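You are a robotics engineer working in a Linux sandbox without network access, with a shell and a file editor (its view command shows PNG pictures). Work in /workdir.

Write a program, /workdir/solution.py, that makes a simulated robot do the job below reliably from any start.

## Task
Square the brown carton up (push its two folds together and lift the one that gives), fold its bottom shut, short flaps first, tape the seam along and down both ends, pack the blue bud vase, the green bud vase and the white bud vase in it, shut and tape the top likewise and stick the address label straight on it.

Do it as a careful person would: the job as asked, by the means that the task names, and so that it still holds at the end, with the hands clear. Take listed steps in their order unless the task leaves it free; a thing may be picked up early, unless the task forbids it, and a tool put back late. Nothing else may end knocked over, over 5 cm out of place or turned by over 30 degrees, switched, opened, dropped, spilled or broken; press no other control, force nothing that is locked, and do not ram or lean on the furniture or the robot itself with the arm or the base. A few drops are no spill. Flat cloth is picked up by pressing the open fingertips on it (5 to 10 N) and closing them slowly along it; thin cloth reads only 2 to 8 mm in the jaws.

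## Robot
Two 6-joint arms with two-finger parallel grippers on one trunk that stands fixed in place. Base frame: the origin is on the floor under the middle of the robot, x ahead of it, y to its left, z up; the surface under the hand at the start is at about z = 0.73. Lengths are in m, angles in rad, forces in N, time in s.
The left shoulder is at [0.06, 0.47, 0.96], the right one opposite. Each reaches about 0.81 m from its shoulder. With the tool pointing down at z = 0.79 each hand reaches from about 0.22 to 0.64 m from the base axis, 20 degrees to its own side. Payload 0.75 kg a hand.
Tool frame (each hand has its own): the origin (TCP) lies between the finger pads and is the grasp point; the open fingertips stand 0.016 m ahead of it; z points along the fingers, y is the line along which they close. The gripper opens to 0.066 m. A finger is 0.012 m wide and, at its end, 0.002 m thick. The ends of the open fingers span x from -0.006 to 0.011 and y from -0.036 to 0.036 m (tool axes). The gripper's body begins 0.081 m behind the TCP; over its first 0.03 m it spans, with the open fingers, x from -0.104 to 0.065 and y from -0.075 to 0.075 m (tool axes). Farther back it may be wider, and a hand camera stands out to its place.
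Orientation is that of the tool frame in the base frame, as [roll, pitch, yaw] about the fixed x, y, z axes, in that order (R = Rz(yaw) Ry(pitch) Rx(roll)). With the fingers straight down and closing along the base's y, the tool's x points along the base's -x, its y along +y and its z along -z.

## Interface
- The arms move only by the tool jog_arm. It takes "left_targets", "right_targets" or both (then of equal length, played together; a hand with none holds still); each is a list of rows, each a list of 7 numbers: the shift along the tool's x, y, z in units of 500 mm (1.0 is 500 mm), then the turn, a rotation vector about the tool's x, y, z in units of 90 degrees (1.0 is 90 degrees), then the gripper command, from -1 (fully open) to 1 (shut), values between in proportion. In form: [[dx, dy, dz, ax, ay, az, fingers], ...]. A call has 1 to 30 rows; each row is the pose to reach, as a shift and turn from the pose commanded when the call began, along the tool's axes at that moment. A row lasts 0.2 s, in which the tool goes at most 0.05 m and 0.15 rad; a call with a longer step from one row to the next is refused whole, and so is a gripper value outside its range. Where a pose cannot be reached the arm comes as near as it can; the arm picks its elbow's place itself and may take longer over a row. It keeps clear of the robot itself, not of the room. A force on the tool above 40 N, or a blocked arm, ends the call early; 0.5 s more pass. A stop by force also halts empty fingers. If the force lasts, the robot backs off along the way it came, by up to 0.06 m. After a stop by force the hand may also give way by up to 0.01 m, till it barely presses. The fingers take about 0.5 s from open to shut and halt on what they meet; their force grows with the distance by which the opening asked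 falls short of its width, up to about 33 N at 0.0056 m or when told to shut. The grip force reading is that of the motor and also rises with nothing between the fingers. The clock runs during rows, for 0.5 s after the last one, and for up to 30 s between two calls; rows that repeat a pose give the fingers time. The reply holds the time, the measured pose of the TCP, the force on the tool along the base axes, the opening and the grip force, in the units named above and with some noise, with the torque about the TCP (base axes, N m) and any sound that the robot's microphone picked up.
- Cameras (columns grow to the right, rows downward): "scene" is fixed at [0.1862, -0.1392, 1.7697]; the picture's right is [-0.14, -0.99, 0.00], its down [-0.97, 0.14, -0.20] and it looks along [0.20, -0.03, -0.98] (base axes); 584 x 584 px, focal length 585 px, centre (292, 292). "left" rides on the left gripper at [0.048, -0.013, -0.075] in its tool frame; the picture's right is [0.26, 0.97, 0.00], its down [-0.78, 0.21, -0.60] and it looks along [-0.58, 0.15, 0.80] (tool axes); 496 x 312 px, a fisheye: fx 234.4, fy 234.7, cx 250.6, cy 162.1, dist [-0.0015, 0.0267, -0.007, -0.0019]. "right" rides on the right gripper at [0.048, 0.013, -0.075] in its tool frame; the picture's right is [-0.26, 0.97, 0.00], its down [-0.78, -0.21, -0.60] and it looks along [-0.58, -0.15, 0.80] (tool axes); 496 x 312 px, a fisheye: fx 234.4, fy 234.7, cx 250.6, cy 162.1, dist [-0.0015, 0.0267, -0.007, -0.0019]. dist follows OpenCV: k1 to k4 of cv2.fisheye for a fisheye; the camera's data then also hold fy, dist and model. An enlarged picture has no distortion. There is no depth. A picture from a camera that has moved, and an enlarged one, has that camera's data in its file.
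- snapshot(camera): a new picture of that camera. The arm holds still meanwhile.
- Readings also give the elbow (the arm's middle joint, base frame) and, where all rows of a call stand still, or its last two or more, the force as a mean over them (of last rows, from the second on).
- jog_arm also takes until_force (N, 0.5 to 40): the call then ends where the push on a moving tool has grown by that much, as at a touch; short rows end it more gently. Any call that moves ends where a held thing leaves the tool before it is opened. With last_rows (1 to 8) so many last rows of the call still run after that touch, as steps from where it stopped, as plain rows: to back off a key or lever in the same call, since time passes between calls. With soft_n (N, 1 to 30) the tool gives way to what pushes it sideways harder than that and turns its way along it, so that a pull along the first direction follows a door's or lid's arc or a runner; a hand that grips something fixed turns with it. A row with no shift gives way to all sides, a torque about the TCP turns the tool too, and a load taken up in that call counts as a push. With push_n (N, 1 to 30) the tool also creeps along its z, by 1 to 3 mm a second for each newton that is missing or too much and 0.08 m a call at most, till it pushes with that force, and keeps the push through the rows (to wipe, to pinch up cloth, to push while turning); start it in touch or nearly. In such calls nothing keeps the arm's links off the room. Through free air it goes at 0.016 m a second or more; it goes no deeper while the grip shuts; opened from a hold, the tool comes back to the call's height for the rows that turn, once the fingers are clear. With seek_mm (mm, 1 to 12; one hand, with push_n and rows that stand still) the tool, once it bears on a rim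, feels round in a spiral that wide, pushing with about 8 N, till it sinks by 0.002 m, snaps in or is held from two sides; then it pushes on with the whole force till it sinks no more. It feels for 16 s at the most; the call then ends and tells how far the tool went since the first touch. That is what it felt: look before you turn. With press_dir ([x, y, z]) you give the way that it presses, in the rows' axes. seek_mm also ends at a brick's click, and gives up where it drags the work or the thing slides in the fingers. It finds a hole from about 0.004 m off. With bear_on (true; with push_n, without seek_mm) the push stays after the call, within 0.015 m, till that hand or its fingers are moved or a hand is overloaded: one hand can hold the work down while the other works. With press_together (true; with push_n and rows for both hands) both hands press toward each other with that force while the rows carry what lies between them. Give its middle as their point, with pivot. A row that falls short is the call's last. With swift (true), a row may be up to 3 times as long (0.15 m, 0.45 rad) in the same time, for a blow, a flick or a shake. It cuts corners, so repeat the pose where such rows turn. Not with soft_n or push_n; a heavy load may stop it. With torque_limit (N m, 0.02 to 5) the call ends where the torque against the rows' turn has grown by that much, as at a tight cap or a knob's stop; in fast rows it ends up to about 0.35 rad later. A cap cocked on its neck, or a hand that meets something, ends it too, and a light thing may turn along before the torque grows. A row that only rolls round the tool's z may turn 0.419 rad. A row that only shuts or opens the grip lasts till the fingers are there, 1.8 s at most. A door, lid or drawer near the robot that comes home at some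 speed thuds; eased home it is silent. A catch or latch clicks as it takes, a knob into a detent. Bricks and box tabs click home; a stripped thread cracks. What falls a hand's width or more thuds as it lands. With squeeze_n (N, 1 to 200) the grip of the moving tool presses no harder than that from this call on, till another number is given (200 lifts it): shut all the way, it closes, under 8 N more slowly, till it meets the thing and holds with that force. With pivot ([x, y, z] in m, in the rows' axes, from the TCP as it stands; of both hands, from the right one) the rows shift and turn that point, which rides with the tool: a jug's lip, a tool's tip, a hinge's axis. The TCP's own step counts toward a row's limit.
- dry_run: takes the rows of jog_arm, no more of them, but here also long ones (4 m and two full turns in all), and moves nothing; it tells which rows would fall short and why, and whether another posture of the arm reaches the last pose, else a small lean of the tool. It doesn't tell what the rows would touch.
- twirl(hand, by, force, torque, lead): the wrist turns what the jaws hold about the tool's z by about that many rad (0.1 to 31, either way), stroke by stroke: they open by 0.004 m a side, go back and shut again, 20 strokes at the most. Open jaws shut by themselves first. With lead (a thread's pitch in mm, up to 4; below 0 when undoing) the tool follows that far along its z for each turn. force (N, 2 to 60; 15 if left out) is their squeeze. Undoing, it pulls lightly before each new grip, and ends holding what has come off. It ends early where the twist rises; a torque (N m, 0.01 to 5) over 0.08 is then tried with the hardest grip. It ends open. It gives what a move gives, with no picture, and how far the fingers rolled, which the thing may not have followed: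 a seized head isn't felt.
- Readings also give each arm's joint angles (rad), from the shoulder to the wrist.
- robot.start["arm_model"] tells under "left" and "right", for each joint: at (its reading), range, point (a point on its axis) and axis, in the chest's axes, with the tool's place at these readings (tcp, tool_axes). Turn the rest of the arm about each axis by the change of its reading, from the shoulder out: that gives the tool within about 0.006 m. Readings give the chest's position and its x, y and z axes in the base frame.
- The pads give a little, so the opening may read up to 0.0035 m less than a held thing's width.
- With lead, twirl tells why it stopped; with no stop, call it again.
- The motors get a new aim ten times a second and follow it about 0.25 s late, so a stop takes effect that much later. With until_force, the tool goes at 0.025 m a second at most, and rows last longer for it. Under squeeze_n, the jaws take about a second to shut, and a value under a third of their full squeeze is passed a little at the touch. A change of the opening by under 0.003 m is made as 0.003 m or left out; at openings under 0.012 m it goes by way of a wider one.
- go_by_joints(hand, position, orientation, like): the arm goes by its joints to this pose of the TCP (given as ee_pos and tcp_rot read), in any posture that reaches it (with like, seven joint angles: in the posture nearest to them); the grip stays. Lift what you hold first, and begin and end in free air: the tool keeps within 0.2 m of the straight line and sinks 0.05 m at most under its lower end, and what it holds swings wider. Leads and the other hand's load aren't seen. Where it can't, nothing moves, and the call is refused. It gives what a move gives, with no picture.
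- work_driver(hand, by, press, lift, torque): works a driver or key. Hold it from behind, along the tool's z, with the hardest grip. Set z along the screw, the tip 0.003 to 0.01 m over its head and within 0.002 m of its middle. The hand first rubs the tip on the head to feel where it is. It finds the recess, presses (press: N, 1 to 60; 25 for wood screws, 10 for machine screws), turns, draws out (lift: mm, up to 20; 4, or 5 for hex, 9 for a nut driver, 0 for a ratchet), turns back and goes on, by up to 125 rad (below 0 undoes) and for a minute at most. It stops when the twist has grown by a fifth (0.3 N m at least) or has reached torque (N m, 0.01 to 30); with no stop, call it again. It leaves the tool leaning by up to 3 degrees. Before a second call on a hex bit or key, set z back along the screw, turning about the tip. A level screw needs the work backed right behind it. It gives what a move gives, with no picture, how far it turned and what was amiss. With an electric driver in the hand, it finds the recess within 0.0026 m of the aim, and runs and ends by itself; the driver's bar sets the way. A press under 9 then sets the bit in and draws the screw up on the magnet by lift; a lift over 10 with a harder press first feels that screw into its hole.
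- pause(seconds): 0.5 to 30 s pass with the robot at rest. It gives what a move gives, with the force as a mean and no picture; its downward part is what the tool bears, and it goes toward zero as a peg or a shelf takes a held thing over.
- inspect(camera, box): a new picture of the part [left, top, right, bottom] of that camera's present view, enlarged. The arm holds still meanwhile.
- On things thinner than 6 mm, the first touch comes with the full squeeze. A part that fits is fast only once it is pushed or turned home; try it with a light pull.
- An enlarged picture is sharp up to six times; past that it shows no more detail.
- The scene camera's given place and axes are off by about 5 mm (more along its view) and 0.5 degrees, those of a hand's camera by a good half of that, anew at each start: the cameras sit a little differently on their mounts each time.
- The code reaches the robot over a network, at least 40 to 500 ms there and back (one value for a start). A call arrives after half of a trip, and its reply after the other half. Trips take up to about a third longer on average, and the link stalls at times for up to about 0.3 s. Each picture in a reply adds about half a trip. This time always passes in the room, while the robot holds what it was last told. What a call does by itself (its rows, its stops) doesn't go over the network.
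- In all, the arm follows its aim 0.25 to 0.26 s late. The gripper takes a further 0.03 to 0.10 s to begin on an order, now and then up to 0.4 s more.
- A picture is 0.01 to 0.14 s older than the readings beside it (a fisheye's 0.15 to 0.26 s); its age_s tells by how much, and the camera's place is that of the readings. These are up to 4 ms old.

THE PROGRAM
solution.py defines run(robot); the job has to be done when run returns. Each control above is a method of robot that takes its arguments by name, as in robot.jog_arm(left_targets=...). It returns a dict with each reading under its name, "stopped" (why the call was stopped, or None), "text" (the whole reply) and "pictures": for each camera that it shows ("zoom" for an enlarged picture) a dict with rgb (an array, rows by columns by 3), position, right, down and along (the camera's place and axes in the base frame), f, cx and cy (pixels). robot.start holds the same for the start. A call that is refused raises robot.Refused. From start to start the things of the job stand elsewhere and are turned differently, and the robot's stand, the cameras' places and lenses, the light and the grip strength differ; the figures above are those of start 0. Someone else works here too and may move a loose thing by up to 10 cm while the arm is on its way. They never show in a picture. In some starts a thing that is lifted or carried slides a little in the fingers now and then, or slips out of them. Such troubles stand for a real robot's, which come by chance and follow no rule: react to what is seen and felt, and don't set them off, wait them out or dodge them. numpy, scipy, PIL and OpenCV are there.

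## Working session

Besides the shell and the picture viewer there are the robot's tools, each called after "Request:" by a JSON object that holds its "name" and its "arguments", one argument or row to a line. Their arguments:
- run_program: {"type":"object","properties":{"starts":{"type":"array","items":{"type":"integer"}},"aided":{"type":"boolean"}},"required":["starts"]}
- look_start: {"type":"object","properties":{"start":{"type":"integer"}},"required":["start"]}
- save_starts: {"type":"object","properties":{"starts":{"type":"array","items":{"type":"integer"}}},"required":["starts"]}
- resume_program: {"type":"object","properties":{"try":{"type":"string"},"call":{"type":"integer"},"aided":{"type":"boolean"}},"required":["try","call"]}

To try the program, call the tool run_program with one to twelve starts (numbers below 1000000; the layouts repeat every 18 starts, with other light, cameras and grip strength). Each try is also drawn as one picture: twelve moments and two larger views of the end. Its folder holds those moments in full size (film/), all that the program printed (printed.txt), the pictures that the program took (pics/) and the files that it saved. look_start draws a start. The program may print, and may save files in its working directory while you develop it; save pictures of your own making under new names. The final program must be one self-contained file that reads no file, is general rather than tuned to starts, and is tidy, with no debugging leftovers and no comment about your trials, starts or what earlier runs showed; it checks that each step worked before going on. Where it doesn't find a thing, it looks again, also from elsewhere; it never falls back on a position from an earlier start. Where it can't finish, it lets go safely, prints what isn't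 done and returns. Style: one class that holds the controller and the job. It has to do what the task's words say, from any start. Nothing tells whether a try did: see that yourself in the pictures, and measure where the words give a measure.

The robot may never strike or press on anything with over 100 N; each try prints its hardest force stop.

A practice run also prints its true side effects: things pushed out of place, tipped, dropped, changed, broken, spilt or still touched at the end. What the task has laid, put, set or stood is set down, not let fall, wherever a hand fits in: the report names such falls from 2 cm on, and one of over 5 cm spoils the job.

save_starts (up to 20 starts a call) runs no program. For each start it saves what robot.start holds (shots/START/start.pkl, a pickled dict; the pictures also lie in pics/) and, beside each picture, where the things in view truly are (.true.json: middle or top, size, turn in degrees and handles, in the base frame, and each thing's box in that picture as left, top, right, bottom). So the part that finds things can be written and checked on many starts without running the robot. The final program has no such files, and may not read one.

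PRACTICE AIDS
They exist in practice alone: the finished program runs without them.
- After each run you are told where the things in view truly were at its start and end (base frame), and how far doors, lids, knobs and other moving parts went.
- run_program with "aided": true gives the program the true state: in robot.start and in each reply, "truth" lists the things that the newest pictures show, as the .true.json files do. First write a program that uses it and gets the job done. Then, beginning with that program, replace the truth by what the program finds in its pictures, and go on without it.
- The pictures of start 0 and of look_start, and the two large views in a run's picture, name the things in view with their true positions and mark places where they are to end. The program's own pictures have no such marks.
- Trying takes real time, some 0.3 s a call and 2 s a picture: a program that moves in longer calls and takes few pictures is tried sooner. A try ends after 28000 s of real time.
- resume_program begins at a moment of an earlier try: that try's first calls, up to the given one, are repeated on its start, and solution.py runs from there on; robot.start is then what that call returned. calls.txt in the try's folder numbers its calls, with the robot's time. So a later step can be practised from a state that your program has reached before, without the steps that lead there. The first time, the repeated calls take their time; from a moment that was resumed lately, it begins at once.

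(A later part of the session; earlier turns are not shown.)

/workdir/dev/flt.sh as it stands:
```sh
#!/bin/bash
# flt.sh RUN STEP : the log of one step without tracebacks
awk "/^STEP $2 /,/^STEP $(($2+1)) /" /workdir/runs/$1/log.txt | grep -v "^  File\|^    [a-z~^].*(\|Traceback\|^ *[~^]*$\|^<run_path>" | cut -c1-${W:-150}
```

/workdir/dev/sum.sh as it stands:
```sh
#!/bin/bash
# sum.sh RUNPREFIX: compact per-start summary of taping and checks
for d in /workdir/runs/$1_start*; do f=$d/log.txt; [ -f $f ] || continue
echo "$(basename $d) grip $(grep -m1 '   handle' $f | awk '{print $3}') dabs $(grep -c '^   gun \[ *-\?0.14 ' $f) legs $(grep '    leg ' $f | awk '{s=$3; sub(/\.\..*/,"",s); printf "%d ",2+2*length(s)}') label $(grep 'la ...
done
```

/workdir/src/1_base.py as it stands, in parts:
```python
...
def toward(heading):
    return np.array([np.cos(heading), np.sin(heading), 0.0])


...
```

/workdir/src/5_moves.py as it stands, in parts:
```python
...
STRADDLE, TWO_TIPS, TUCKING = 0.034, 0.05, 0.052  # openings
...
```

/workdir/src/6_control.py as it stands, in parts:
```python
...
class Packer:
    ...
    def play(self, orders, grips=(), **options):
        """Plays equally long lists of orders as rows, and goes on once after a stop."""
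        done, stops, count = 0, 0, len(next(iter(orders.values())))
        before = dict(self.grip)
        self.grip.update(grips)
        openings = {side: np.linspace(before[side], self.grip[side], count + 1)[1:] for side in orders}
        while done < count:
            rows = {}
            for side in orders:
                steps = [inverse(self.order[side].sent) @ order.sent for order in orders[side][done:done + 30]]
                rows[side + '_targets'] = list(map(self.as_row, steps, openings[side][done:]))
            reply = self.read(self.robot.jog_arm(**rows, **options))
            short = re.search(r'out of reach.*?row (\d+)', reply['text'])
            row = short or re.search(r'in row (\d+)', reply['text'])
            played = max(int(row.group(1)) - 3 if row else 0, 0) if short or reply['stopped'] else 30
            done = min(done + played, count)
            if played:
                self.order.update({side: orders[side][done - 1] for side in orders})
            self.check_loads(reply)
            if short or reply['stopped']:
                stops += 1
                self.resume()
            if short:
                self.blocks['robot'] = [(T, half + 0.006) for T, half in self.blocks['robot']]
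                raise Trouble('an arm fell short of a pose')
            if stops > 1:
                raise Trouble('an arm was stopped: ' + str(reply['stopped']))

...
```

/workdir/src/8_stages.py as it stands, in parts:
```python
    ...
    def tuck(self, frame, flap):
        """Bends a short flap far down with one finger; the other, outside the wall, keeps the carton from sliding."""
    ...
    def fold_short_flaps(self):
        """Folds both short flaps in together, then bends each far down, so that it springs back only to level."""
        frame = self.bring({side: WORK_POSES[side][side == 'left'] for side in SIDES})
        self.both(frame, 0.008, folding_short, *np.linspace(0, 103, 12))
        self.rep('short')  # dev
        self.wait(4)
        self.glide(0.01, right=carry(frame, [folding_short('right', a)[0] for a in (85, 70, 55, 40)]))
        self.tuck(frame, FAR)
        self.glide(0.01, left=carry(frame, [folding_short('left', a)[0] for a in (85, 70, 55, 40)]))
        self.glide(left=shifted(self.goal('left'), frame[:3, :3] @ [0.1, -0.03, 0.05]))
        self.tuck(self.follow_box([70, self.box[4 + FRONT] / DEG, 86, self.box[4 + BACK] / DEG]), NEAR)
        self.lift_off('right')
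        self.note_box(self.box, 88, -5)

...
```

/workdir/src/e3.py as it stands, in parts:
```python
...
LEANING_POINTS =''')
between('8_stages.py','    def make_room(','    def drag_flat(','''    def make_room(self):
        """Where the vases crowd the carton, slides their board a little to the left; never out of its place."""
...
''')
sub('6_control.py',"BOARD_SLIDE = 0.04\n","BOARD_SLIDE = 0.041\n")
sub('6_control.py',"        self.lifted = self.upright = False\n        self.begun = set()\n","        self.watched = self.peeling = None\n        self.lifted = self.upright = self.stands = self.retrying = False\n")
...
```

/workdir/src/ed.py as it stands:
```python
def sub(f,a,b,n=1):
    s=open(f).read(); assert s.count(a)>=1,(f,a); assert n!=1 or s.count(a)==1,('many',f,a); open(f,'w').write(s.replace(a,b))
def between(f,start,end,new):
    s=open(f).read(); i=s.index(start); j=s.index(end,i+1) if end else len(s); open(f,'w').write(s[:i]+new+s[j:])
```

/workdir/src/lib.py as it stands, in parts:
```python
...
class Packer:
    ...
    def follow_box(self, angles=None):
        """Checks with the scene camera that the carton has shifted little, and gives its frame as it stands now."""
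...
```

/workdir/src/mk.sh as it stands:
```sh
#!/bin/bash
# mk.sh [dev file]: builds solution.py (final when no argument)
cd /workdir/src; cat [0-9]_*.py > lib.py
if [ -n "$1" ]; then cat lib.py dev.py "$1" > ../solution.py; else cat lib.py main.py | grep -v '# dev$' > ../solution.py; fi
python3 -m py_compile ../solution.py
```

```bash
cd /workdir/src; python3 - <<'EOF'
from ed import *
sub('8_stages.py', """        self.tuck(self.follow_box([70,""", """        self.box[:3] += 0 if self.upright else TUCKING_SLIDE * toward(self.box[2])
        self.tuck(self.follow_box([70,""")
sub('6_control.py', """            if short:
                self.blocks['robot'] = [(T, half + 0.006) for T, half in self.blocks['robot']]
                raise""", """            if short:
                wider = 0.006 * ('body' in reply['text'])
                self.blocks['robot'] = [(T, half + wider) for T, half in self.blocks['robot']]
                raise""")
EOF
grep -n "TUCKING\b.*=" 5_moves.py; grep -n "^def toward" -A3 1_base.py
```

```text
206:STRADDLE, TWO_TIPS, TUCKING = 0.034, 0.05, 0.052  # openings
122:def toward(heading):
123-    return np.array([np.cos(heading), np.sin(heading), 0.0])
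124-
125-
```

```bash
cd /workdir/src; python3 - <<'EOF'
from ed import *
sub('5_moves.py', "STRADDLE, TWO_TIPS, TUCKING = 0.034, 0.05, 0.052  # openings\n", "STRADDLE, TWO_TIPS, TUCKING = 0.034, 0.05, 0.052  # openings\nTUCKING_SLIDE = 0.009  # how far the empty carton gives way to the finger that tucks its far flap\n")
EOF
python3 wrap.py; ./mk.sh x/all.py; OMP_NUM_THREADS=1 OPENBLAS_NUM_THREADS=1 timeout 550 python3 mock.py 0:3 | tail -5
```

```text
n 3 failed 0 time 16 {'wall': [0.169, 0.177, 0.211], 'arms': [-0.026, -0.026, -0.025], 'limit': [0.11, 0.118, 0.149], 'wrist': [0.191, 0.193, 0.199], 'elbow': [0.474, 0.475, 0.479], 'body': [0.034, 0.035, 0.039], 'easel': [0.054, 0.055, 0.059], 'vase': [0.013, 0.014, 0.016], 'feeder': [0.029, 0.029, 0.03], 'gun': [0.017, 0.02, 0.029], 'board': [0.004, 0.005, 0.007], 'carton': [0.004, 0.004, 0.005]}
```

Request:
{"name": "run_program", "arguments": {
  "starts": [4064,4065,4066,4067,4068,4069]
}}

```text
start 4064: the program ran to its end; ended at 2277 s after 1232 calls; force stops 0; side effects: none; picture: runs/150_start4064/film.png
truly, at the start (base frame, m): brown carton middle [0.483, -0.207, 0.732], turned -85.0 degrees; bud vase middle [0.329, 0.086, 0.777], turned 81.0 degrees; brown carton inside top [0.441, -0.211, 0.798], turned -85.0 degrees; bud vase middle [0.323, -0.01, 0.777], turned 81.0 degrees; bud vase middle [0.408, 0.031, 0.777], turned 81.0 degrees; address label middle [0.535, 0.09, 0.805], turned -59.0 degrees; vase board middle [0.365, 0.032, 0.736], turned -99.0 degrees; brown carton left bottom flap middle [0.403, -0.179, 0.738], turned to 0.0 degrees (shut 90.0, open 0.0); brown carton front bottom flap middle [0.402, -0.214, 0.732], turned to 0.0 degrees (shut 90.0, open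 0.0); label feeder middle [0.562, 0.107, 0.767], turned -59.0 degrees; brown carton back bottom flap middle [0.413, -0.343, 0.74], turned to 0.0 degrees (shut 90.0, open 0.0); brown carton left wall middle [0.48, -0.172, 0.738], turned to 2.0 degrees (shut 90.0, open 0.0); brown carton back wall middle [0.494, -0.337, 0.74], turned to 178.0 degrees (shut 90.0, open 0.0); brown carton left top flap middle [0.557, -0.166, 0.738], turned to 0.0 degrees (shut 90.0, open 0.0); brown carton front top flap middle [0.564, -0.2, 0.732], turned to 0.0 degrees (shut 90.0, open 0.0); brown carton back top flap middle [0.575, -0.33, 0.74], turned to 0.0 degrees (shut 90.0, open 0.0)
truly, at the end (base frame, m): brown carton middle [0.444, -0.112, 0.78], turned -41.0 degrees; address label middle [0.419, -0.14, 0.83], turned -130.0 degrees; brown carton back top flap middle [0.378, -0.188, 0.828], turned to 89.8 degrees (shut 90.0, open 0.0); brown carton left top flap middle [0.348, -0.118, 0.824], turned to 90.0 degrees (shut 90.0, open 0.0); brown carton back wall middle [0.356, -0.213, 0.78], turned to 89.8 degrees (shut 90.0, open 0.0); brown carton left wall middle [0.323, -0.096, 0.78], turned to 90.2 degrees (shut 90.0, open 0.0); brown carton front top flap middle [0.422, -0.137, 0.828], turned to 90.4 degrees (shut 90.0, open 0.0); brown carton right top flap middle [0.452, -0.207, 0.824], turned to 90.0 degrees (shut 90.0, open 0.0); vase board middle [0.365, 0.082, 0.736], turned -96.0 degrees; brown carton right wall middle [0.477, -0.229, 0.78], turned to 90.2 degrees (shut 90.0, open 0.0)
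truly, parts that move: brown carton left bottom flap turns from 90 (shut) to 0 (open) degrees: 0 at the start, 0 to 138.4 on the way, 89.7 at the end; brown carton front bottom flap turns from 90 (shut) to 0 (open) degrees: 0 at the start, -24.6 to 90.4 on the way, 90 at the end; brown carton back bottom flap turns from 90 (shut) to 0 (open) degrees: 0 at the start, -26 to 90.4 on the way, 90 at the end; brown carton left wall turns from 90 (shut) to 0 (open) degrees: 2 at the start, 2 to 135 on the way, 90.2 at the end; brown carton back wall turns from 90 (shut) to 0 (open) degrees: 178 at the start, 45 to 178 on the way, 89.8 at the end; brown carton left top flap turns from 90 (shut) to 0 (open) degrees: 0 at the start, 0 to 138 on the way, 90 at the end; brown carton front top flap turns from 90 (shut) to 0 (open) degrees: 0 at the start, -22.9 to 90.4 on the way, 90.4 at the end; brown carton back top flap turns from 90 (shut) to 0 (open) degrees: 0 at the start, -25.9 to 90.4 on the way, 89.8 at the end
TROUBLE 1 call 166 <run_path>.Trouble: the carton is not square
TROUBLE 1 call 199 <run_path>.Trouble: the flat carton has been moved
TROUBLE 1 call 258 <run_path>.Trouble: the fold did not give
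end 2276.3 calls 1230 real 1459 step 14 MB 232

start 4065: the program ran to its end; ended at 1854 s after 1144 calls; force stops 1, the hardest at 40 N; side effects: none; picture: runs/150_start4065/film.png
truly, at the start (base frame, m): brown carton middle [0.435, -0.218, 0.732], turned -91.0 degrees; bud vase middle [0.379, 0.144, 0.777], turned 8.0 degrees; brown carton inside top [0.393, -0.217, 0.798], turned -91.0 degrees; bud vase middle [0.285, 0.123, 0.777], turned 8.0 degrees; bud vase middle [0.348, 0.053, 0.777], turned 8.0 degrees; address label middle [0.496, 0.048, 0.805], turned -96.0 degrees; brown carton left bottom flap middle [0.358, -0.182, 0.738], turned to 0.0 degrees (shut 90.0, open 0.0); brown carton left wall middle [0.436, -0.183, 0.738], turned to 2.0 degrees (shut 90.0, open 0.0); brown carton front bottom flap middle [0.354, -0.217, 0.732], turned to 0.0 degrees (shut 90.0, open 0.0); vase board middle [0.337, 0.095, 0.736], turned -172.0 degrees; brown carton left top flap middle [0.513, -0.184, 0.738], turned to 0.0 degrees (shut 90.0, open 0.0); brown carton back bottom flap middle [0.352, -0.347, 0.74], turned to 0.0 degrees (shut 90.0, open 0.0); brown carton front top flap middle [0.516, -0.219, 0.732], turned to 0.0 degrees (shut 90.0, open 0.0); brown carton back wall middle [0.433, -0.348, 0.74], turned to 178.0 degrees (shut 90.0, open 0.0); label feeder middle [0.528, 0.045, 0.767], turned -96.0 degrees; brown carton back top flap middle [0.515, -0.349, 0.74], turned to 0.0 degrees (shut 90.0, open 0.0)
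truly, at the end (base frame, m): brown carton middle [0.434, -0.109, 0.78], turned -39.0 degrees; address label middle [0.418, -0.135, 0.83], turned -128.0 degrees; brown carton back top flap middle [0.371, -0.187, 0.828], turned to 89.8 degrees (shut 90.0, open 0.0); brown carton left top flap middle [0.339, -0.117, 0.824], turned to 90.0 degrees (shut 90.0, open 0.0); brown carton back wall middle [0.35, -0.212, 0.78], turned to 90.1 degrees (shut 90.0, open 0.0); brown carton left wall middle [0.313, -0.096, 0.78], turned to 89.9 degrees (shut 90.0, open 0.0); brown carton front top flap middle [0.413, -0.134, 0.828], turned to 90.4 degrees (shut 90.0, open 0.0); vase board middle [0.333, 0.13, 0.736], turned -173.0 degrees; brown carton right top flap middle [0.446, -0.204, 0.824], turned to 90.0 degrees (shut 90.0, open 0.0); brown carton right wall middle [0.471, -0.225, 0.78], turned to 89.9 degrees (shut 90.0, open 0.0)
truly, parts that move: brown carton left bottom flap turns from 90 (shut) to 0 (open) degrees: 0 at the start, 0 to 138.9 on the way, 89.6 at the end; brown carton left wall turns from 90 (shut) to 0 (open) degrees: 2 at the start, 2 to 135 on the way, 89.9 at the end; brown carton front bottom flap turns from 90 (shut) to 0 (open) degrees: 0 at the start, -19.9 to 90.5 on the way, 90 at the end; brown carton left top flap turns from 90 (shut) to 0 (open) degrees: 0 at the start, 0 to 137.6 on the way, 90 at the end; brown carton back bottom flap turns from 90 (shut) to 0 (open) degrees: 0 at the start, -32.8 to 90.5 on the way, 90 at the end; brown carton front top flap turns from 90 (shut) to 0 (open) degrees: 0 at the start, -25.2 to 90.4 on the way, 90.4 at the end; brown carton back wall turns from 90 (shut) to 0 (open) degrees: 178 at the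 start, 45 to 178 on the way, 90.1 at the end; brown carton back top flap turns from 90 (shut) to 0 (open) degrees: 0 at the start, -26.3 to 90.4 on the way, 89.8 at the end
end 1853.1 calls 1140 real 1217 step 14 MB 232

start 4066: the program ran to its end; ended at 1678 s after 1149 calls; force stops 0; side effects: none; picture: runs/150_start4066/film.png
truly, at the start (base frame, m): bud vase middle [0.313, 0.179, 0.777], turned 133.0 degrees; brown carton inside top [0.422, -0.09, 0.798], turned -125.0 degrees; bud vase middle [0.384, 0.114, 0.777], turned 133.0 degrees; bud vase middle [0.405, 0.206, 0.777], turned 133.0 degrees; address label middle [0.55, 0.105, 0.805], turned -88.0 degrees; brown carton front bottom flap middle [0.39, -0.067, 0.732], turned to 0.0 degrees (shut 90.0, open 0.0); brown carton left bottom flap middle [0.413, -0.041, 0.738], turned to 0.0 degrees (shut 90.0, open 0.0); brown carton back bottom flap middle [0.316, -0.174, 0.74], turned to 0.0 degrees (shut 90.0, open 0.0); brown carton left wall middle [0.477, -0.085, 0.738], turned to 2.0 degrees (shut 90.0, open 0.0); brown carton back wall middle [0.383, -0.221, 0.74], turned to 178.0 degrees (shut 90.0, open 0.0); vase board middle [0.377, 0.173, 0.736], turned -47.0 degrees; brown carton left top flap middle [0.54, -0.129, 0.738], turned to 0.0 degrees (shut 90.0, open 0.0); brown carton front top flap middle [0.524, -0.16, 0.732], turned to 0.0 degrees (shut 90.0, open 0.0); brown carton back top flap middle [0.45, -0.267, 0.74], turned to 0.0 degrees (shut 90.0, open 0.0); label feeder middle [0.582, 0.106, 0.767], turned -88.0 degrees
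truly, at the end (base frame, m): brown carton middle [0.438, -0.12, 0.78], turned -41.0 degrees; address label middle [0.419, -0.147, 0.83], turned -129.0 degrees; brown carton back top flap middle [0.373, -0.197, 0.828], turned to 89.8 degrees (shut 90.0, open 0.0); brown carton left top flap middle [0.343, -0.126, 0.824], turned to 90.0 degrees (shut 90.0, open 0.0); brown carton back wall middle [0.351, -0.222, 0.78], turned to 90.8 degrees (shut 90.0, open 0.0); brown carton left wall middle [0.318, -0.104, 0.78], turned to 89.2 degrees (shut 90.0, open 0.0); brown carton front top flap middle [0.416, -0.145, 0.828], turned to 90.4 degrees (shut 90.0, open 0.0); brown carton right top flap middle [0.446, -0.216, 0.824], turned to 90.1 degrees (shut 90.0, open 0.0); vase board middle [0.406, 0.201, 0.736], turned -46.0 degrees; brown carton right wall middle [0.471, -0.238, 0.78], turned to 89.2 degrees (shut 90.0, open 0.0)
truly, parts that move: brown carton front bottom flap turns from 90 (shut) to 0 (open) degrees: 0 at the start, -24.9 to 90.4 on the way, 90 at the end; brown carton left bottom flap turns from 90 (shut) to 0 (open) degrees: 0 at the start, 0 to 139.6 on the way, 89.7 at the end; brown carton back bottom flap turns from 90 (shut) to 0 (open) degrees: 0 at the start, -29.9 to 90.4 on the way, 90 at the end; brown carton left wall turns from 90 (shut) to 0 (open) degrees: 2 at the start, 2 to 135 on the way, 89.2 at the end; brown carton back wall turns from 90 (shut) to 0 (open) degrees: 178 at the start, 45 to 178 on the way, 90.8 at the end; brown carton left top flap turns from 90 (shut) to 0 (open) degrees: 0 at the start, 0 to 138.8 on the way, 90 at the end; brown carton front top flap turns from 90 (shut) to 0 (open) degrees: 0 at the start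, -25.8 to 90.4 on the way, 90.4 at the end; brown carton back top flap turns from 90 (shut) to 0 (open) degrees: 0 at the start, -26 to 90.4 on the way, 89.8 at the end
end 1677.9 calls 1145 real 1153 step 14 MB 233

start 4067: the program ran to its end; ended at 1707 s after 1211 calls; force stops 0; side effects: none; picture: runs/150_start4067/film.png
truly, at the start (base frame, m): brown carton middle [0.479, -0.243, 0.732], turned -77.0 degrees; bud vase middle [0.439, 0.109, 0.777], turned -94.0 degrees; brown carton inside top [0.438, -0.253, 0.798], turned -77.0 degrees; bud vase middle [0.437, 0.205, 0.777], turned -94.0 degrees; bud vase middle [0.356, 0.157, 0.777], turned -94.0 degrees; address label middle [0.589, 0.015, 0.805], turned -88.0 degrees; vase board middle [0.399, 0.16, 0.736], turned 86.0 degrees; label feeder middle [0.621, 0.017, 0.767], turned -88.0 degrees; brown carton left bottom flap middle [0.396, -0.226, 0.738], turned to 0.0 degrees (shut 90.0, open 0.0); brown carton front bottom flap middle [0.4, -0.261, 0.732], turned to 0.0 degrees (shut 90.0, open 0.0); brown carton left wall middle [0.472, -0.209, 0.738], turned to 2.0 degrees (shut 90.0, open 0.0); brown carton left top flap middle [0.547, -0.192, 0.738], turned to 0.0 degrees (shut 90.0, open 0.0); brown carton back bottom flap middle [0.428, -0.388, 0.74], turned to 0.0 degrees (shut 90.0, open 0.0); brown carton front top flap middle [0.559, -0.226, 0.732], turned to 0.0 degrees (shut 90.0, open 0.0); brown carton back wall middle [0.508, -0.37, 0.74], turned to 178.0 degrees (shut 90.0, open 0.0)
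truly, at the end (base frame, m): brown carton middle [0.45, -0.118, 0.78], turned -38.0 degrees; address label middle [0.429, -0.145, 0.83], turned -128.0 degrees; brown carton left top flap middle [0.355, -0.128, 0.824], turned to 90.0 degrees (shut 90.0, open 0.0); brown carton back top flap middle [0.389, -0.198, 0.828], turned to 89.6 degrees (shut 90.0, open 0.0); brown carton back wall middle [0.369, -0.224, 0.78], turned to 90.5 degrees (shut 90.0, open 0.0); brown carton left wall middle [0.329, -0.108, 0.78], turned to 89.5 degrees (shut 90.0, open 0.0); brown carton front top flap middle [0.43, -0.144, 0.828], turned to 90.4 degrees (shut 90.0, open 0.0); brown carton right top flap middle [0.463, -0.213, 0.824], turned to 90.0 degrees (shut 90.0, open 0.0); vase board middle [0.399, 0.16, 0.736], turned 86.0 degrees; brown carton right wall middle [0.49, -0.234, 0.78], turned to 89.5 degrees (shut 90.0, open 0.0)
truly, parts that move: brown carton left bottom flap turns from 90 (shut) to 0 (open) degrees: 0 at the start, 0 to 139 on the way, 89.7 at the end; brown carton front bottom flap turns from 90 (shut) to 0 (open) degrees: 0 at the start, -18.8 to 90.4 on the way, 90 at the end; brown carton left wall turns from 90 (shut) to 0 (open) degrees: 2 at the start, 2 to 135 on the way, 89.5 at the end; brown carton left top flap turns from 90 (shut) to 0 (open) degrees: 0 at the start, 0 to 139.4 on the way, 90 at the end; brown carton back bottom flap turns from 90 (shut) to 0 (open) degrees: 0 at the start, -29.7 to 90.4 on the way, 90 at the end; brown carton front top flap turns from 90 (shut) to 0 (open) degrees: 0 at the start, -22.3 to 90.4 on the way, 90.4 at the end; brown carton back wall turns from 90 (shut) to 0 (open) degrees: 178 at the start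, 45 to 178 on the way, 90.5 at the end; brown carton back top flap turns from 90 (shut) to 0 (open) degrees: 0 at the start, -23 to 90.4 on the way, 89.6 at the end
TROUBLE 9 call 684 <run_path>.Trouble: the green vase has been moved
end 1706.5 calls 1209 real 1185 step 14 MB 233

start 4068: the program ran to its end; ended at 1408 s after 1029 calls; force stops 2, the hardest at 40 N; side effects: vase board was pushed out of place; vase blue was dropped, not set down; picture: runs/150_start4068/film.png
truly, at the start (base frame, m): bud vase middle [0.402, -0.038, 0.777], turned -91.0 degrees; brown carton inside top [0.372, -0.23, 0.798], turned -92.0 degrees; bud vase middle [0.395, 0.058, 0.777], turned -91.0 degrees; bud vase middle [0.316, 0.006, 0.777], turned -91.0 degrees; address label middle [0.538, -0.045, 0.805], turned -74.0 degrees; brown carton back wall middle [0.409, -0.361, 0.74], turned to 178.0 degrees (shut 90.0, open 0.0); brown carton back bottom flap middle [0.327, -0.358, 0.74], turned to 0.0 degrees (shut 90.0, open 0.0); brown carton back top flap middle [0.49, -0.364, 0.74], turned to 0.0 degrees (shut 90.0, open 0.0); brown carton left wall middle [0.415, -0.196, 0.738], turned to 2.0 degrees (shut 90.0, open 0.0); brown carton front bottom flap middle [0.333, -0.228, 0.732], turned to 0.0 degrees (shut 90.0, open 0.0); brown carton left bottom flap middle [0.338, -0.193, 0.738], turned to 0.0 degrees (shut 90.0, open 0.0); brown carton front top flap middle [0.495, -0.235, 0.732], turned to 0.0 degrees (shut 90.0, open 0.0); brown carton left top flap middle [0.493, -0.199, 0.738], turned to 0.0 degrees (shut 90.0, open 0.0); vase board middle [0.36, 0.01, 0.736], turned 89.0 degrees; label feeder middle [0.569, -0.036, 0.767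], turned -74.0 degrees; red tape gun middle [0.447, -0.601, 0.759], turned -18.0 degrees
truly, at the end (base frame, m): brown carton middle [0.38, 0.034, 0.78], turned -44.0 degrees; bud vase middle [0.319, -0.018, 0.757], turned 33.0 degrees; brown carton inside top [0.334, -0.014, 0.738], turned -44.0 degrees; bud vase middle [0.374, -0.004, 0.77], turned -108.0 degrees; bud vase middle [0.307, 0.052, 0.772], turned -86.0 degrees; address label middle [0.538, -0.045, 0.805], turned -74.0 degrees; brown carton back top flap middle [0.285, -0.069, 0.861], turned to -10.4 degrees (shut 90.0, open 0.0); brown carton left top flap middle [0.262, 0.056, 0.857], turned to -1.4 degrees (shut 90.0, open 0.0); brown carton left wall middle [0.262, 0.056, 0.78], turned to 88.3 degrees (shut 90.0, open 0.0); brown carton back wall middle [0.29, -0.064, 0.78], turned to 91.7 degrees (shut 90.0, open 0.0); vase board middle [0.333, 0.197, 0.736], turned 78.0 degrees; brown carton right top flap middle [0.408, -0.087, 0.857], turned to 0.0 degrees (shut 90.0, open 0.0); brown carton front top flap middle [0.385, 0.039, 0.861], turned to -11.8 degrees (shut 90.0, open 0.0); brown carton left bottom flap middle [0.286, 0.033, 0.736], turned to 89.6 degrees (shut 90.0, open 0.0); brown carton right wall middle [0.408, -0.087, 0.78], turned to 88.3 degrees (shut 90.0, open 0.0); brown carton back bottom flap middle [0.313, -0.041, 0.732], turned to 89.9 degrees (shut 90.0, open 0.0)
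truly, parts that move: brown carton back wall turns from 90 (shut) to 0 (open) degrees: 178 at the start, 45 to 178 on the way, 91.7 at the end; brown carton back bottom flap turns from 90 (shut) to 0 (open) degrees: 0 at the start, -30.8 to 90.5 on the way, 89.9 at the end; brown carton back top flap turns from 90 (shut) to 0 (open) degrees: 0 at the start, -23.9 to 1.5 on the way, -10.4 at the end; brown carton left wall turns from 90 (shut) to 0 (open) degrees: 2 at the start, 2 to 135 on the way, 88.3 at the end; brown carton front bottom flap turns from 90 (shut) to 0 (open) degrees: 0 at the start, -20 to 90.5 on the way, 90 at the end; brown carton left bottom flap turns from 90 (shut) to 0 (open) degrees: 0 at the start, 0 to 139.7 on the way, 89.6 at the end; brown carton front top flap turns from 90 (shut) to 0 (open) degrees: 0 at the start, -25.8 to 3.4 on the way, -11.8 at the end; brown carton left top flap turns from 90 (shut) to 0 (open) degrees: 0 at the start, -7.2 to 0 on the way, -1.4 at the end
TROUBLE 5 call 367 <run_path>.Trouble: the right hand has lost its hold
TROUBLE 8 call 709 <run_path>.Trouble: the right hand has lost its hold
TROUBLE 9 call 801 <run_path>.Trouble: the right hand has lost its hold
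TROUBLE 10 call 929 at 40 N (the readings are from after the stop); the commanded pose is now the measured one
TROUBLE 10 call 973 <run_path>.Trouble: the standing carton was not found
TROUBLE 10 call 999 <run_path>.Trouble: the standing carton was not found
TROUBLE 10 call 1025 <run_path>.Trouble: the standing carton was not found
end 1407.5 calls 1029 real 921 step 10 MB 234

start 4069: the program ran to its end; ended at 1584 s after 1123 calls; force stops 0; side effects: none; picture: runs/150_start4069/film.png
truly, at the start (base frame, m): brown carton middle [0.468, -0.209, 0.732], turned -123.0 degrees; bud vase middle [0.342, 0.189, 0.777], turned 94.0 degrees; brown carton inside top [0.432, -0.186, 0.798], turned -123.0 degrees; bud vase middle [0.357, 0.094, 0.777], turned 94.0 degrees; bud vase middle [0.431, 0.152, 0.777], turned 94.0 degrees; address label middle [0.561, 0.0, 0.805], turned -103.0 degrees; vase board middle [0.388, 0.144, 0.736], turned -86.0 degrees; brown carton left bottom flap middle [0.422, -0.137, 0.738], turned to 0.0 degrees (shut 90.0, open 0.0); brown carton front bottom flap middle [0.4, -0.164, 0.732], turned to 0.0 degrees (shut 90.0, open 0.0); brown carton back bottom flap middle [0.328, -0.272, 0.74], turned to 0.0 degrees (shut 90.0, open 0.0); brown carton left wall middle [0.487, -0.18, 0.738], turned to 2.0 degrees (shut 90.0, open 0.0); label feeder middle [0.592, -0.007, 0.767], turned -103.0 degrees; brown carton back wall middle [0.396, -0.317, 0.74], turned to 178.0 degrees (shut 90.0, open 0.0); brown carton left top flap middle [0.552, -0.222, 0.738], turned to 0.0 degrees (shut 90.0, open 0.0); brown carton front top flap middle [0.535, -0.254, 0.732], turned to 0.0 degrees (shut 90.0, open 0.0); brown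 carton back top flap middle [0.464, -0.362, 0.74], turned to 0.0 degrees (shut 90.0, open 0.0)
truly, at the end (base frame, m): brown carton middle [0.447, -0.113, 0.78], turned -42.0 degrees; address label middle [0.427, -0.139, 0.83], turned -131.0 degrees; brown carton back top flap middle [0.381, -0.188, 0.828], turned to 89.8 degrees (shut 90.0, open 0.0); brown carton left top flap middle [0.352, -0.116, 0.824], turned to 90.0 degrees (shut 90.0, open 0.0); brown carton back wall middle [0.359, -0.212, 0.78], turned to 90.7 degrees (shut 90.0, open 0.0); brown carton left wall middle [0.328, -0.094, 0.78], turned to 89.3 degrees (shut 90.0, open 0.0); brown carton front top flap middle [0.425, -0.137, 0.828], turned to 90.4 degrees (shut 90.0, open 0.0); brown carton right top flap middle [0.454, -0.209, 0.824], turned to 90.0 degrees (shut 90.0, open 0.0); vase board middle [0.387, 0.182, 0.736], turned -87.0 degrees; brown carton right wall middle [0.478, -0.231, 0.78], turned to 89.3 degrees (shut 90.0, open 0.0)
truly, parts that move: brown carton left bottom flap turns from 90 (shut) to 0 (open) degrees: 0 at the start, 0 to 140.6 on the way, 89.7 at the end; brown carton front bottom flap turns from 90 (shut) to 0 (open) degrees: 0 at the start, -20.7 to 90.4 on the way, 90 at the end; brown carton back bottom flap turns from 90 (shut) to 0 (open) degrees: 0 at the start, -26.8 to 90.4 on the way, 90 at the end; brown carton left wall turns from 90 (shut) to 0 (open) degrees: 2 at the start, 2 to 135 on the way, 89.3 at the end; brown carton back wall turns from 90 (shut) to 0 (open) degrees: 178 at the start, 45 to 178 on the way, 90.7 at the end; brown carton left top flap turns from 90 (shut) to 0 (open) degrees: 0 at the start, 0 to 137.8 on the way,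 90 at the end; brown carton front top flap turns from 90 (shut) to 0 (open) degrees: 0 at the start, -24 to 90.4 on the way, 90.4 at the end; brown carton back top flap turns from 90 (shut) to 0 (open) degrees: 0 at the start, -25 to 90.4 on the way, 89.8 at the end
end 1584.0 calls 1123 real 1088 step 14 MB 233
```

```bash
cd /workdir; dev/sum.sh 150; for s in 8 9 10; do W=170 dev/flt.sh 150_start4068 $s | cut -c1-200 | head -64; done
```

```text
150_start4064 grip 24.9 dabs 24 legs 58 58 58 58  label -2.361 -2.439 0.47  hold (-90,18,38)(90,0,30)
150_start4065 grip 25.3 dabs 26 legs 58 58 58 58  label  6.594 -0.48 0.517 hold (-90,18,38)(90,0,30)
150_start4066 grip 33.2 dabs 22 legs 58 58 58 58  label  3.191 -0.72 1.38  hold (-90,18,38)(90,0,30)
150_start4067 grip 28.0 dabs 37 legs 58 58 58 58  label -0.436 -0.162 0.174 hold (-90,18,38)(90,0,30)
150_start4068 grip 32.6 dabs 11 legs 58 58  label Not done: packing the white vase, folding the short top flaps, shutting and taping the top, sticking the label on, laying the tape gun back. hold (-90,0,38)(90,0,30)
150_start4069 grip 25.7 dabs 24 legs 58 58 58 58  label  1.777 -0.557 0.863 hold (-90,18,38)(90,0,30)
STEP 8 packing the blue vase
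   watch [0.0, 0.0, 0.0, 0.0, 0.01]
   box [ 0.401 -0.196] [141.964  90.985  -0.816 -11.136   1.13  -10.029] [] 0.8719646799116998
   vase blue [-1.6  2.2  0. ]
   vase blue [-1.   0.2  0. ]
   neck 0.0197
   seat [ 3.392 -0.225  0.027] 0.0197
   >> 706 ['heard: thud', 'stopped in row 19 (right hand): the held thing left the tool; the commanded pose is now the measured one']
Trouble with packing the blue vase: the right hand has lost its hold.
TROUBLE 8 call 709 <run_path>.Trouble: the right hand has lost its hold
ution.py", line 1392, in ferry
   l [0.167 0.25  0.985] e[-2  3  0] F[ 0 -2 -1] r [ 0.401 -0.16   0.977] e[-1  1 -2] F[-3 -4  0]
 [1039] trouble:  
  things []
   watch [0.0, 0.0, 0.0, 0.01]
   box [ 0.4   -0.196] [141.762  91.875   0.387 -10.986   0.66   -9.943] [0.85, 0.49, 0.49, 0.08, 0.12] 0.888283378746594
   packed blue [0.78, 0.0, 0.19]
 [1109] after:  
MARK m9 call 765 t 1110.5
STEP 9 packing the green vase
STEP 9 packing the green vase
   watch [0.0, 0.0, 0.0, 0.01]
   box [ 0.401 -0.196] [141.993  90.947  -0.133 -11.245   1.464  -9.769] [] 0.8731182795698925
   vase green [-2.  -0.2  0. ]
   vase green [-0.2 -0.6  0. ]
   neck 0.02
   >> 798 ['stopped in row 6 (right hand): the held thing left the tool; the commanded pose is now the measured one']
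Trouble with packing the green vase: the right hand has lost its hold.
TROUBLE 9 call 801 <run_path>.Trouble: the right hand has lost its hold
   l [0.166 0.249 0.985] e[-3  2  0] F[ 2 -5  0] r [0.392 0.096 0.842] e[-2  2  3] F[ 7 11 -3]
 [1148] trouble:  
  things []
   watch [0.0, 0.0, 0.0]
   box [ 0.4   -0.196] [141.792  91.75    0.135 -11.234   0.819  -9.889] [0.86, 0.49, 0.5, 0.08, 0.12] 0.8918918918918919
   packed green [0.8, 0.0, 0.19]
   packed green [0.75, 0.0, 0.32]
   packed green [0.91, 0.0, 0.32]
   vase green [-0.6  0.8  0. ]
   vase green [-0.6 -1.8  0. ]
   neck 0.0206
   seat [-4.219  0.037  0.023] 0.0206
   still [ 1.954 -0.905] [-0.04  -0.451 -1.176  0.     0.     0.49 ] 0.9080459770114943
  down l [0.166 0.249 0.984] e[-4  2  0] F[ 2 -2 -1] r [ 0.436 -0.181  0.795] e[1 1 3] F[-12  -7   8]
   packed green [0.72, 1.0, 0.21]
 [1244] after:  
MARK m10 call 883 t 1245.7
STEP 10 packing the white vase
STEP 10 packing the white vase
   watch [0.0, 0.0, 0.01]
   box [ 0.399 -0.196] [142.035  91.009   0.365 -11.085   1.401  -9.764] [] 0.8593073593073594
   vase white [-0.6  1.   0. ]
   vase white [0.  0.2 0. ]
   neck 0.0197
   seat [ 2.237 -0.891 -0.008] 0.0197
   still [ 1.405 -0.641] [-0.161  0.183 -1.41   0.     0.     0.596] 0.9375
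   >> 924 ['stopped in row 10 (right hand): the force on the tool passed its limit at 40 N (the readings are from after the stop); the commanded pose is now the m']
   >> 927 ['stopped in row 3 (right hand): the force on the tool passed its limit at 40 N (the readings are from after the stop); the commanded pose is now the me']
Trouble with packing the white vase: an arm was stopped: stopped in row 3 (right hand): the force on the tool passed its limit at 40 N (the readings are from after the st
TROUBLE 10 call 929 at 40 N (the readings are from after the stop); the commanded pose is now the measured one
(most recent call last):
   l [0.166 0.25  0.985] e[-3  3  0] F[ 3 -4  2] r [ 0.391 -0.172  0.842] e[14  9 31] F[ 3  0 32]
 [1295] trouble:  
  things []
   watch [0.88, 0.0, 0.01]
   box [ 0.347 -0.054] [228.192  88.08    0.342   1.85    3.273   0.314] [0.24, 0.15, 0.15, 0.1, 0.1] 0.2423146473779385
Trouble with packing the white vase: the standing carton was not found.
TROUBLE 10 call 973 <run_path>.Trouble: the standing carton was not found
   l [0.169 0.248 0.984] e[0 0 0] F[ 3 -5  0] r [ 0.173 -0.251  0.987] e[1 0 0] F[ 5 10  4]
 [1347] trouble:  
  things []
   watch [0.0, 0.0, 0.0]
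   box [ 0.347 -0.052] [227.961  87.995   0.444   1.308   4.215   4.377] [0.23, 0.17, 0.16, 0.1, 0.09] 0.2257495590828924
Trouble with packing the white vase: the standing carton was not found.
TROUBLE 10 call 999 <run_path>.Trouble: the standing carton was not found
   l [0.169 0.248 0.984] e[ 0  0 -1] F[ 3 -6  0] r [ 0.172 -0.251  0.986] e[0 1 0] F[5 9 5]
 [1375] trouble:  
  things []
   watch [0.0, 0.0, 0.0]
   box [ 0.348 -0.054] [228.194  88.629   0.185   3.592   3.382   1.419] [0.23, 0.17, 0.16, 0.09, 0.09] 0.22678571428571428
Trouble with packing the white vase: the standing carton was not found.
TROUBLE 10 call 1025 <run_path>.Trouble: the standing carton was not found
   l [0.169 0.248 0.984] e[ 0  1 -1] F[ 2 -5  0] r [ 0.172 -0.251  0.987] e[0 0 0] F[ 6 10  5]
 [1404] trouble:  
  things []
 [1408] after:  
Not done: packing the white vase, folding the short top flaps, shutting and taping the top, sticking the label on, laying the tape gun back.
end 1407.5 calls 1029 real 921 step 10 MB 234
```

```bash
cd /workdir; W=170 dev/flt.sh 150_start4064 1 | cut -c1-200 | head -80; grep -B6 -A4 "force on the tool" runs/150_start4065/log.txt | cut -c1-170
```

```text
STEP 1 squaring the carton
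   watch [0.0, 0.0, 0.0, 0.0, 0.0]
   room -0.0055099770943422225 (0, 58, 0) -0.0004986143970378693
   slid [0.005 0.031] -0.19846888268792745
   slid [0.006 0.039] 0.2491803098954234
   margin -1.0 -0.0004986143970378693
   lies [-0.183 -0.04   0.013] 0.994535519125683
   dragged [ 488.979 -271.257  -85.415] [ 436. -252.  -60.] [0.802 3.628 0.466]
   margin 1.2477172784004787e-05 -0.0004986143970378693
   lies [-0.008  0.    -0.038] 1.0
   touch [-0.102 -0.001  0.002] [0.229 0.    0.01 ]
   36 [-0.102 -0.001  0.002] [ 0.2   -0.001  0.085] 0.3135630075562323
   tube [ 0.424 -0.234] [-60.574  41.002] 0.9182795698924732
Trouble with squaring the carton: the carton is not square.
TROUBLE 1 call 166 <run_path>.Trouble: the carton is not square
   l [0.168 0.256 0.985] e[ 0  3 -1] F[ 2 -5 -1] r [ 0.164 -0.248  0.986] e[-1  0  0] F[ 0  0 -7]
 [330] trouble:  
  things []
   watch [1.0, 0.97, 0.72, 0.0, 0.0]
   tube [ 0.424 -0.233] [-60.564  41.438] 0.8076923076923077
   margin -0.001883759640394367 -0.0004986143970378693
   lies [ 1.401 -1.435 -0.594] 0.36551724137931035
Trouble with squaring the carton: the flat carton has been moved.
TROUBLE 1 call 199 <run_path>.Trouble: the flat carton has been moved
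   l [ 0.343 -0.092  0.767] e[-3  1 -3] F[-3  6  5] r [ 0.501 -0.377  0.78 ] e[-1 -2  0] F[1 0 5]
 [385] trouble:  
  things []
   watch [0.0, 0.0, 0.0, 0.0, 0.0]
   tube [ 0.423 -0.23 ] [-61.221  25.264] 0.9321192052980133
   margin -0.00490803242112375 -0.0004986143970378693
   lies [-0.29  -0.555 -0.026] 0.9939024390243902
   tube [ 0.431 -0.239] [-60.935  10.109] 0.9761904761904762
   dragged [ 425.551 -235.146  -61.221] [ 436. -252.  -60.] [-5.324 12.948 -0.935]
   margin -0.00459705057181857 -0.0004986143970378693
   lies [-0.06  -0.247  0.111] 0.9937106918238994
   touch [-0.101 -0.003  0.002] [ 0.226 -0.001  0.026]
   36 [-0.097 -0.002  0.006] [ 0.196 -0.006  0.074] 0.2992285609229222
Trouble with squaring the carton: the fold did not give.
TROUBLE 1 call 258 <run_path>.Trouble: the fold did not give
   l [ 0.347 -0.086  0.741] e[ 1 -1  0] F[  8 -13  -8] r [ 0.503 -0.367  0.754] e[2 1 2] F[-14  -1   5]
 [501] trouble:  
  things []
   watch [0.78, 0.65, 0.67, 0.0, 0.0]
   tube [ 0.419 -0.212] [-62.84    9.532] 0.9151234567901234
   margin -0.013232177385225991 0.0030507342914944096
   lies [-0.428 -0.318 -0.042] 0.9875
   tube [ 0.406 -0.235] [-98.668   9.515] 0.9837133550488599
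   dragged [ 419.394 -212.63   -62.84 ] [ 406. -240.  -99.] [0.339 5.351 0.332]
   margin -0.0011255785019241033 0.0030507342914944096
   lies [0.234 0.03  0.086] 1.0
   touch [-0.101  0.     0.002] [ 0.227 -0.     0.025]
   36 [-0.106  0.003 -0.   ] [0.196 0.001 0.083] 0.3130930232814309
   tube [ 0.414 -0.173] [-97.397  91.671] 0.8491171749598716
 [696] after:  
MARK m2 call 346 t 698.4
STEP 2 standing the carton
   lies [0.055 0.006 0.078] 1.0
   dragged [ 436.743 -285.375  -91.728] [ 346. -270.  -93.] [ 5.011  0.16  -0.107]
   margin 0.013971880381449937 0.014237087559886162
   lies [-0.067  0.146  0.036] 1.0
   touch [-0.101 -0.003  0.002] [ 0.228 -0.002  0.009]
   36 [-0.102 -0.002 -0.   ] [ 0.2   -0.     0.081] 0.3130149852756565
   >> 163 ['stopped in row 5 (right hand): the force on the tool passed its limit at 40 N (the readings are from after the stop); the commanded pose is now the me']
   tube [ 0.353 -0.205] [-92.722  91.592] 0.8894009216589862
 [322] after:  
MARK m2 call 182 t 323.8
STEP 2 standing the carton
```

```bash
cd /workdir; sed -n 1,205p src/5_moves.py
```

```text
# ---------------------------------------------------------------- the room, and hand poses for the steps

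TABLE_BLOCK = (pose([0.6, 0, TABLE - 0.1]), np.array([0.45, 1.5, 0.1]))
EASEL = (pose([0.736, 0, 0.837], spin(1, 29 * DEG)), np.array([0.05, 1.5, 0.15]))
UNKNOWN = (pose([0.42, -0.2, TABLE]), np.array([0.2, 0.6, 0.1]))  # stands in for the things till they are found
WALL_GAP = 0.64  # from the flat carton to the wall on the right
# The robot's platform and the arms' feet, with the distance that it keeps from them.
BODY = [(pose([-0.03, 0, 0.7]), np.array([0.218, 0.62, 0.116])),
        (pose([0.06, 0.47, 0.87]), np.array([0.075, 0.075, 0.1])),
        (pose([0.06, -0.47, 0.87]), np.array([0.075, 0.075, 0.1]))]
PARK = {side: postures(side, pose(SHOULDER[side] + 0.25 * toward(SIGN[side] * 1.1) + 0.04 * Z,
                                  tool(SIGN[side] * 1.1, 90)))[0] for side in SIDES}


def viewpoints(side, target, distance, pitches):
    """Easy postures in which a hand's camera has a point in the free part of its picture, from farther if need be."""
    found = []
    for stretch, drop in ((1, 0), (1.15, 7), (1.3, 15), (1.45, 22)):
        sight = MOUNT[side] + stretch * distance * unit([-0.36, -0.09 * SIGN[side], 0.93])
        for turn, pitch, roll in itertools.product(range(-60, 61, 20), pitches, range(-135, 181, 45)):
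            R = tool(bearing(target - SHOULDER[side]) + turn * DEG, pitch - drop, roll)
            found += [q for q in postures(side, pose(target - R @ sight, R))[:1] if ease(q) > 0.15 and abs(q[3]) < 1.7]
        if len(found) > 30:
            break
    return np.array(found).reshape(-1, 6)


def spare(points, blocks):
    return min(block_distance(block, points).min() for block in blocks)


def leeway(side, poses, opening, blocks):
    """How much an arm has to spare along poses, among the blocks and in its joints (a radian counts as 0.1 m)."""
    qs = easiest(side, poses)
    if qs is None:
        return -1.0
    return min(0.1 * ease(qs), room(side, qs, blocks, hand_points(side, opening)).min())


def best_of(candidates, margins):
    """The candidate whose least margin is the greatest, and that margin."""
    best = (None, -np.inf)
    for candidate in candidates:
        least = np.inf
        for margin in margins(candidate):
            least = min(least, margin)
            if least <= best[1]:
                break
        else:
            best = (candidate, least)
    return best


# Squaring. The floor frame lies on the table under the lower long wall; x runs from the left fold to the right one.

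def floor_frame(place):
    skew = place[3] if len(place) > 3 else FLAT_SKEW
    return level(*(place[:2] - HALF_W * np.cos(skew) * toward(place[2])[:2]), TABLE, place[2])


def skewed(place, skew):
    """The place (x, y, yaw, skew) that a lying carton has when it is opened so far."""
    return np.array([*apply(floor_frame(place), HALF_W * np.cos(skew) * X)[:2], place[2], skew])


def backstop(roll, u, height, pitch=56):
    """The shut left hand behind the left fold."""
    return tip_at([u, 0, height], tool(0, pitch, roll), 0.002)


def backstop_way(G, roll):
    return [G @ backstop(roll, *spot)
            for spot in ((-0.112, 0.1), (-0.115, 0), (-0.1, 0), (-0.106, 0.011, 46), (-0.125, 0.1))]


def lifter(u, height, pitch=72):
    """The open right hand with its lower fingertip at the right fold."""
    return tip_at([u, 0, height], tool(np.pi, pitch, 90), 0.002, -WIDE / 2)


def raising(degrees, pitch=72):
    """The right hand on the arc that the right fold takes as the carton opens."""
    radius = 2 * HALF_W - np.interp(degrees, [2, 20], [0, 0.001])
    height = np.interp(degrees, [2, 20], [0.005, CARD]) + radius * np.sin(degrees * DEG)
    return lifter(0.0985 + radius * np.cos(degrees * DEG), height, pitch)


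def bending(degrees, gap=0.0):
    """Past square the fold would bite the finger in it, so the other finger goes on, on the upper wall."""
    spot = [0.033 + 2 * HALF_W * np.cos(degrees * DEG), 0, 2 * CARD + 2 * HALF_W * np.sin(degrees * DEG) + gap]
    return tip_at(spot, tool(np.pi, 96, 90), 0.002, WIDE / 2)


def raising_push(degrees):
    """The push on that fold: against the creases, and along the wall so that the carton neither tips nor slides off."""
    c, s = np.cos(degrees * DEG), np.sin(degrees * DEG)
    across = np.interp(degrees, [2, 25, 70, 128, 135], [0, 3, 5, 6, 8])
    along = np.interp(degrees, [2, 6, 25, 45, 75, 88, 100, 120], [9, 16, 15, 11, 7, 22, 22, 9])
    return across * np.array([-s, 0, c]) - along * np.array([c, 0, s])


def holding(roll, degrees):
    """The left hand's pose and push while the carton opens; it leans back to keep clear of the rising wall."""
    part = np.interp(degrees, [50, 90], [0, 1])
    return (backstop(roll, -0.1015 - 0.003 * part, 0.002 + 0.009 * part, 56 - 10 * part), np.array([4, 0, -1]))


def dragging(place, height):
    """The open right hand upright on the flat carton."""
    return level(*place[:2], TABLE, place[2]) @ tip_at([0.025, 0, height], tool(np.pi / 2, 90))


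def dragging_way(place, site):
    """That hand's poses and pushes. The carton turns with it only while it slides, so it also runs in small circles."""
    parts = np.linspace(0, 1, 13 + int(abs(site[2] - place[2]) / (1.3 * DEG)))[:, None]
    phase = np.arange(len(parts))[:, None] * np.pi / 4
    radius = min(0.007, 0.05 * abs(site[2] - place[2])) * np.minimum(1, np.minimum(phase, phase[::-1]) / np.pi)
    places = place + np.minimum(1.15 * parts, 1) * (site - place) + radius * (np.cos(phase) * X + np.sin(phase) * Y)
    pulls = 2.5 * unit(np.diff(places, axis=0) * [1, 1, 0])
    return [(dragging(spot, 0.0095), pull - 6 * Z) for spot, pull in zip(places[1:], pulls)]


def pushing_way(board, turn, distance, pitch, roll):
    """The open right hand's poses to slide the board along one of its axes: down before it (three), along, and away."""
    way = toward(board[2] + turn * np.pi / 2)
    edge, R = [*board[:2], TABLE + 0.009] - way * BOARD_HALF[turn % 2], tool(bearing(way), pitch, roll)
    spots = ((-0.02, 0.07), (-0.015, 0.02), (-0.012, 0), (distance, 0), (distance - 0.01, 0.003), (-0.005, 0.09))
    return [tip_at(edge + way * along + up * Z, R, 0.007 if roll else -0.001) for along, up in spots]


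def plan_push(flat, board, distance, fixed, vases):
    """The best way (turn, pitch, roll) to slide the board so far to the left, and the margin that squaring then has."""
    def margins(push):
        poses = pushing_way(board, push[0], distance, *push[1:])
        yield 0.015 - 0.0001 * abs(push[1] - 58) - 0.00001 * push[2]
        yield leeway('right', poses, WIDE, fixed)
        yield leeway('right', poses[:3], WIDE, vases)

    best = (None, -np.inf)
    for turn in range(4):
        slide = distance * toward(board[2] + turn * np.pi / 2)
        slid = [(shifted(T, slide), half) for T, half in board_blocks(board) + vases]
        if slide[1] > 0.4 * distance and spare(apply(slid[0][0], BOARD_POINTS), fixed) > 0.005:
            push, margin = best_of(itertools.product([turn], (58, 50, 65, 72), (0, 180)), margins)
            if margin > 0.002:
                best = max(best, (push, plan_squaring(flat, fixed + slid)[1]), key=lambda pair: pair[1])
    return best


def pinching(hinge, heading, pitch, roll=-90, skew=0):
    """The right hand on a long flap that points toward it. Askew, the hand turns in its pads' plane."""
    R = tool(heading, pitch, roll)
    return tip_at(hinge - R[:, 2] * 0.022, R @ spin(1, skew * DEG), 0)


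def standing_way(tube, frame, roll, skew, pitch):
    """That hand's poses to the lying carton's upper flap (four), on till the carton stands in a frame, and away."""
    hinge = apply(lying(*tube), [HALF_W * np.cos(tube[3]), HALF_W * np.sin(tube[3]) + CARD / 2, LONG_H])
    end = apply(frame, [0, -HALF_W - CARD / 2, LONG_H - 0.0005])
    heading, turned, top = tube[2] + np.pi / 2, bearing(-frame[:3, 1]), max(end[2], 0.86) + 0.073
    back = 0.05 * toward(heading)
    spots = [(hinge + offset, heading, pitch) for offset in (0.06 * Z - back, -0.008 * Z - back, -0.008 * Z, 0 * Z)]
    spots += [([*hinge[:2], top], heading, 70), ([*end[:2], top], turned, 97), (end, turned, 95),
              (end + 0.09 * Z, turned, 85)]
    return [pinching(*spot, roll, skew) for spot in spots]


OPENING_POSES = [lifter(0.255, 0), *map(raising, (20, 45, 70, 90)), *map(bending, (90, 112, 135))]
FLAT_POINTS = grid(np.linspace(-0.165, 0.165, 12), np.linspace(-0.114, 0.114, 9), [0.006])
BOARD_POINTS = grid(*[np.linspace(-1, 1, 11)] * 2, [0]) * BOARD_HALF
LEFT_WALL = grid(np.linspace(0, 0.13, 8), np.linspace(-0.112, 0.112, 11), [0])
LEANING_POINTS = np.vstack(LEFT_WALL @ spin(1, np.arange(92, 137, 11) * DEG)) + [-0.103, 0, 0]


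def squaring_margins(place, site, blocks):
    """Yields the margins (m) of dragging the flat carton from its place to a site and of squaring it there."""
    G = floor_frame(site)
    yield 0.03 - 0.01 * norm(site[:2] - place[:2]) - 0.002 * abs(site[2] - place[2])
    flat = apply(level(*site[:2], TABLE, site[2]), FLAT_POINTS)
    yield min(flat[:, 0].min() - 0.2, apply(G, [[-0.115, 0, 0], [0.25, 0, 0]])[:, 0].min() - 0.28)
    yield spare(np.vstack([flat, apply(G, LEANING_POINTS)]), blocks)
    yield max(leeway('left', backstop_way(G, roll), 0, blocks) for roll in (-90, 90))
    yield leeway('right', [G @ T for T in OPENING_POSES], WIDE, blocks)
    hinge, heading = apply(G, [0, -LONG_H, 0.135]), site[2] + np.pi / 2
    yield leeway('right', [pinching(hinge - toward(heading) * back, heading, 30) for back in (0.05, 0)], WIDE, blocks)
    way = [spare(apply(level(*p[:2], TABLE, p[2]), FLAT_POINTS), blocks) for p in np.linspace(place, site, 6)]
    yield min(way) if min(way) < way[0] - 0.002 else np.inf


def best_site(ranges, favourite, margins):
    """The site (x, y, yaw) with the best margins, on a grid and then on a finer one round its best."""
    sites = grid(*ranges)
    site, _ = best_of(sites[np.argsort(norm((sites - favourite) * [1, 1, 0.1]))], margins)
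    return best_of(site + grid(*[np.array([0, -1, 1, -2, 2]) * (values[1] - values[0]) / 3 for values in ranges]),
                   margins)


def plan_squaring(place, blocks):
    ranges = np.arange(0.34, 0.48, 0.018), np.arange(-0.36, -0.15, 0.018), np.arange(-105, -49, 9) * DEG
    return best_site(ranges, [0.39, -0.28, -1.35], lambda site: squaring_margins(place, site, blocks))


# Flaps, tape and turning over; all in the frame of the standing carton. A waypoint is a pose and a push.

NEAR, FRONT, FAR, BACK = range(4)
```

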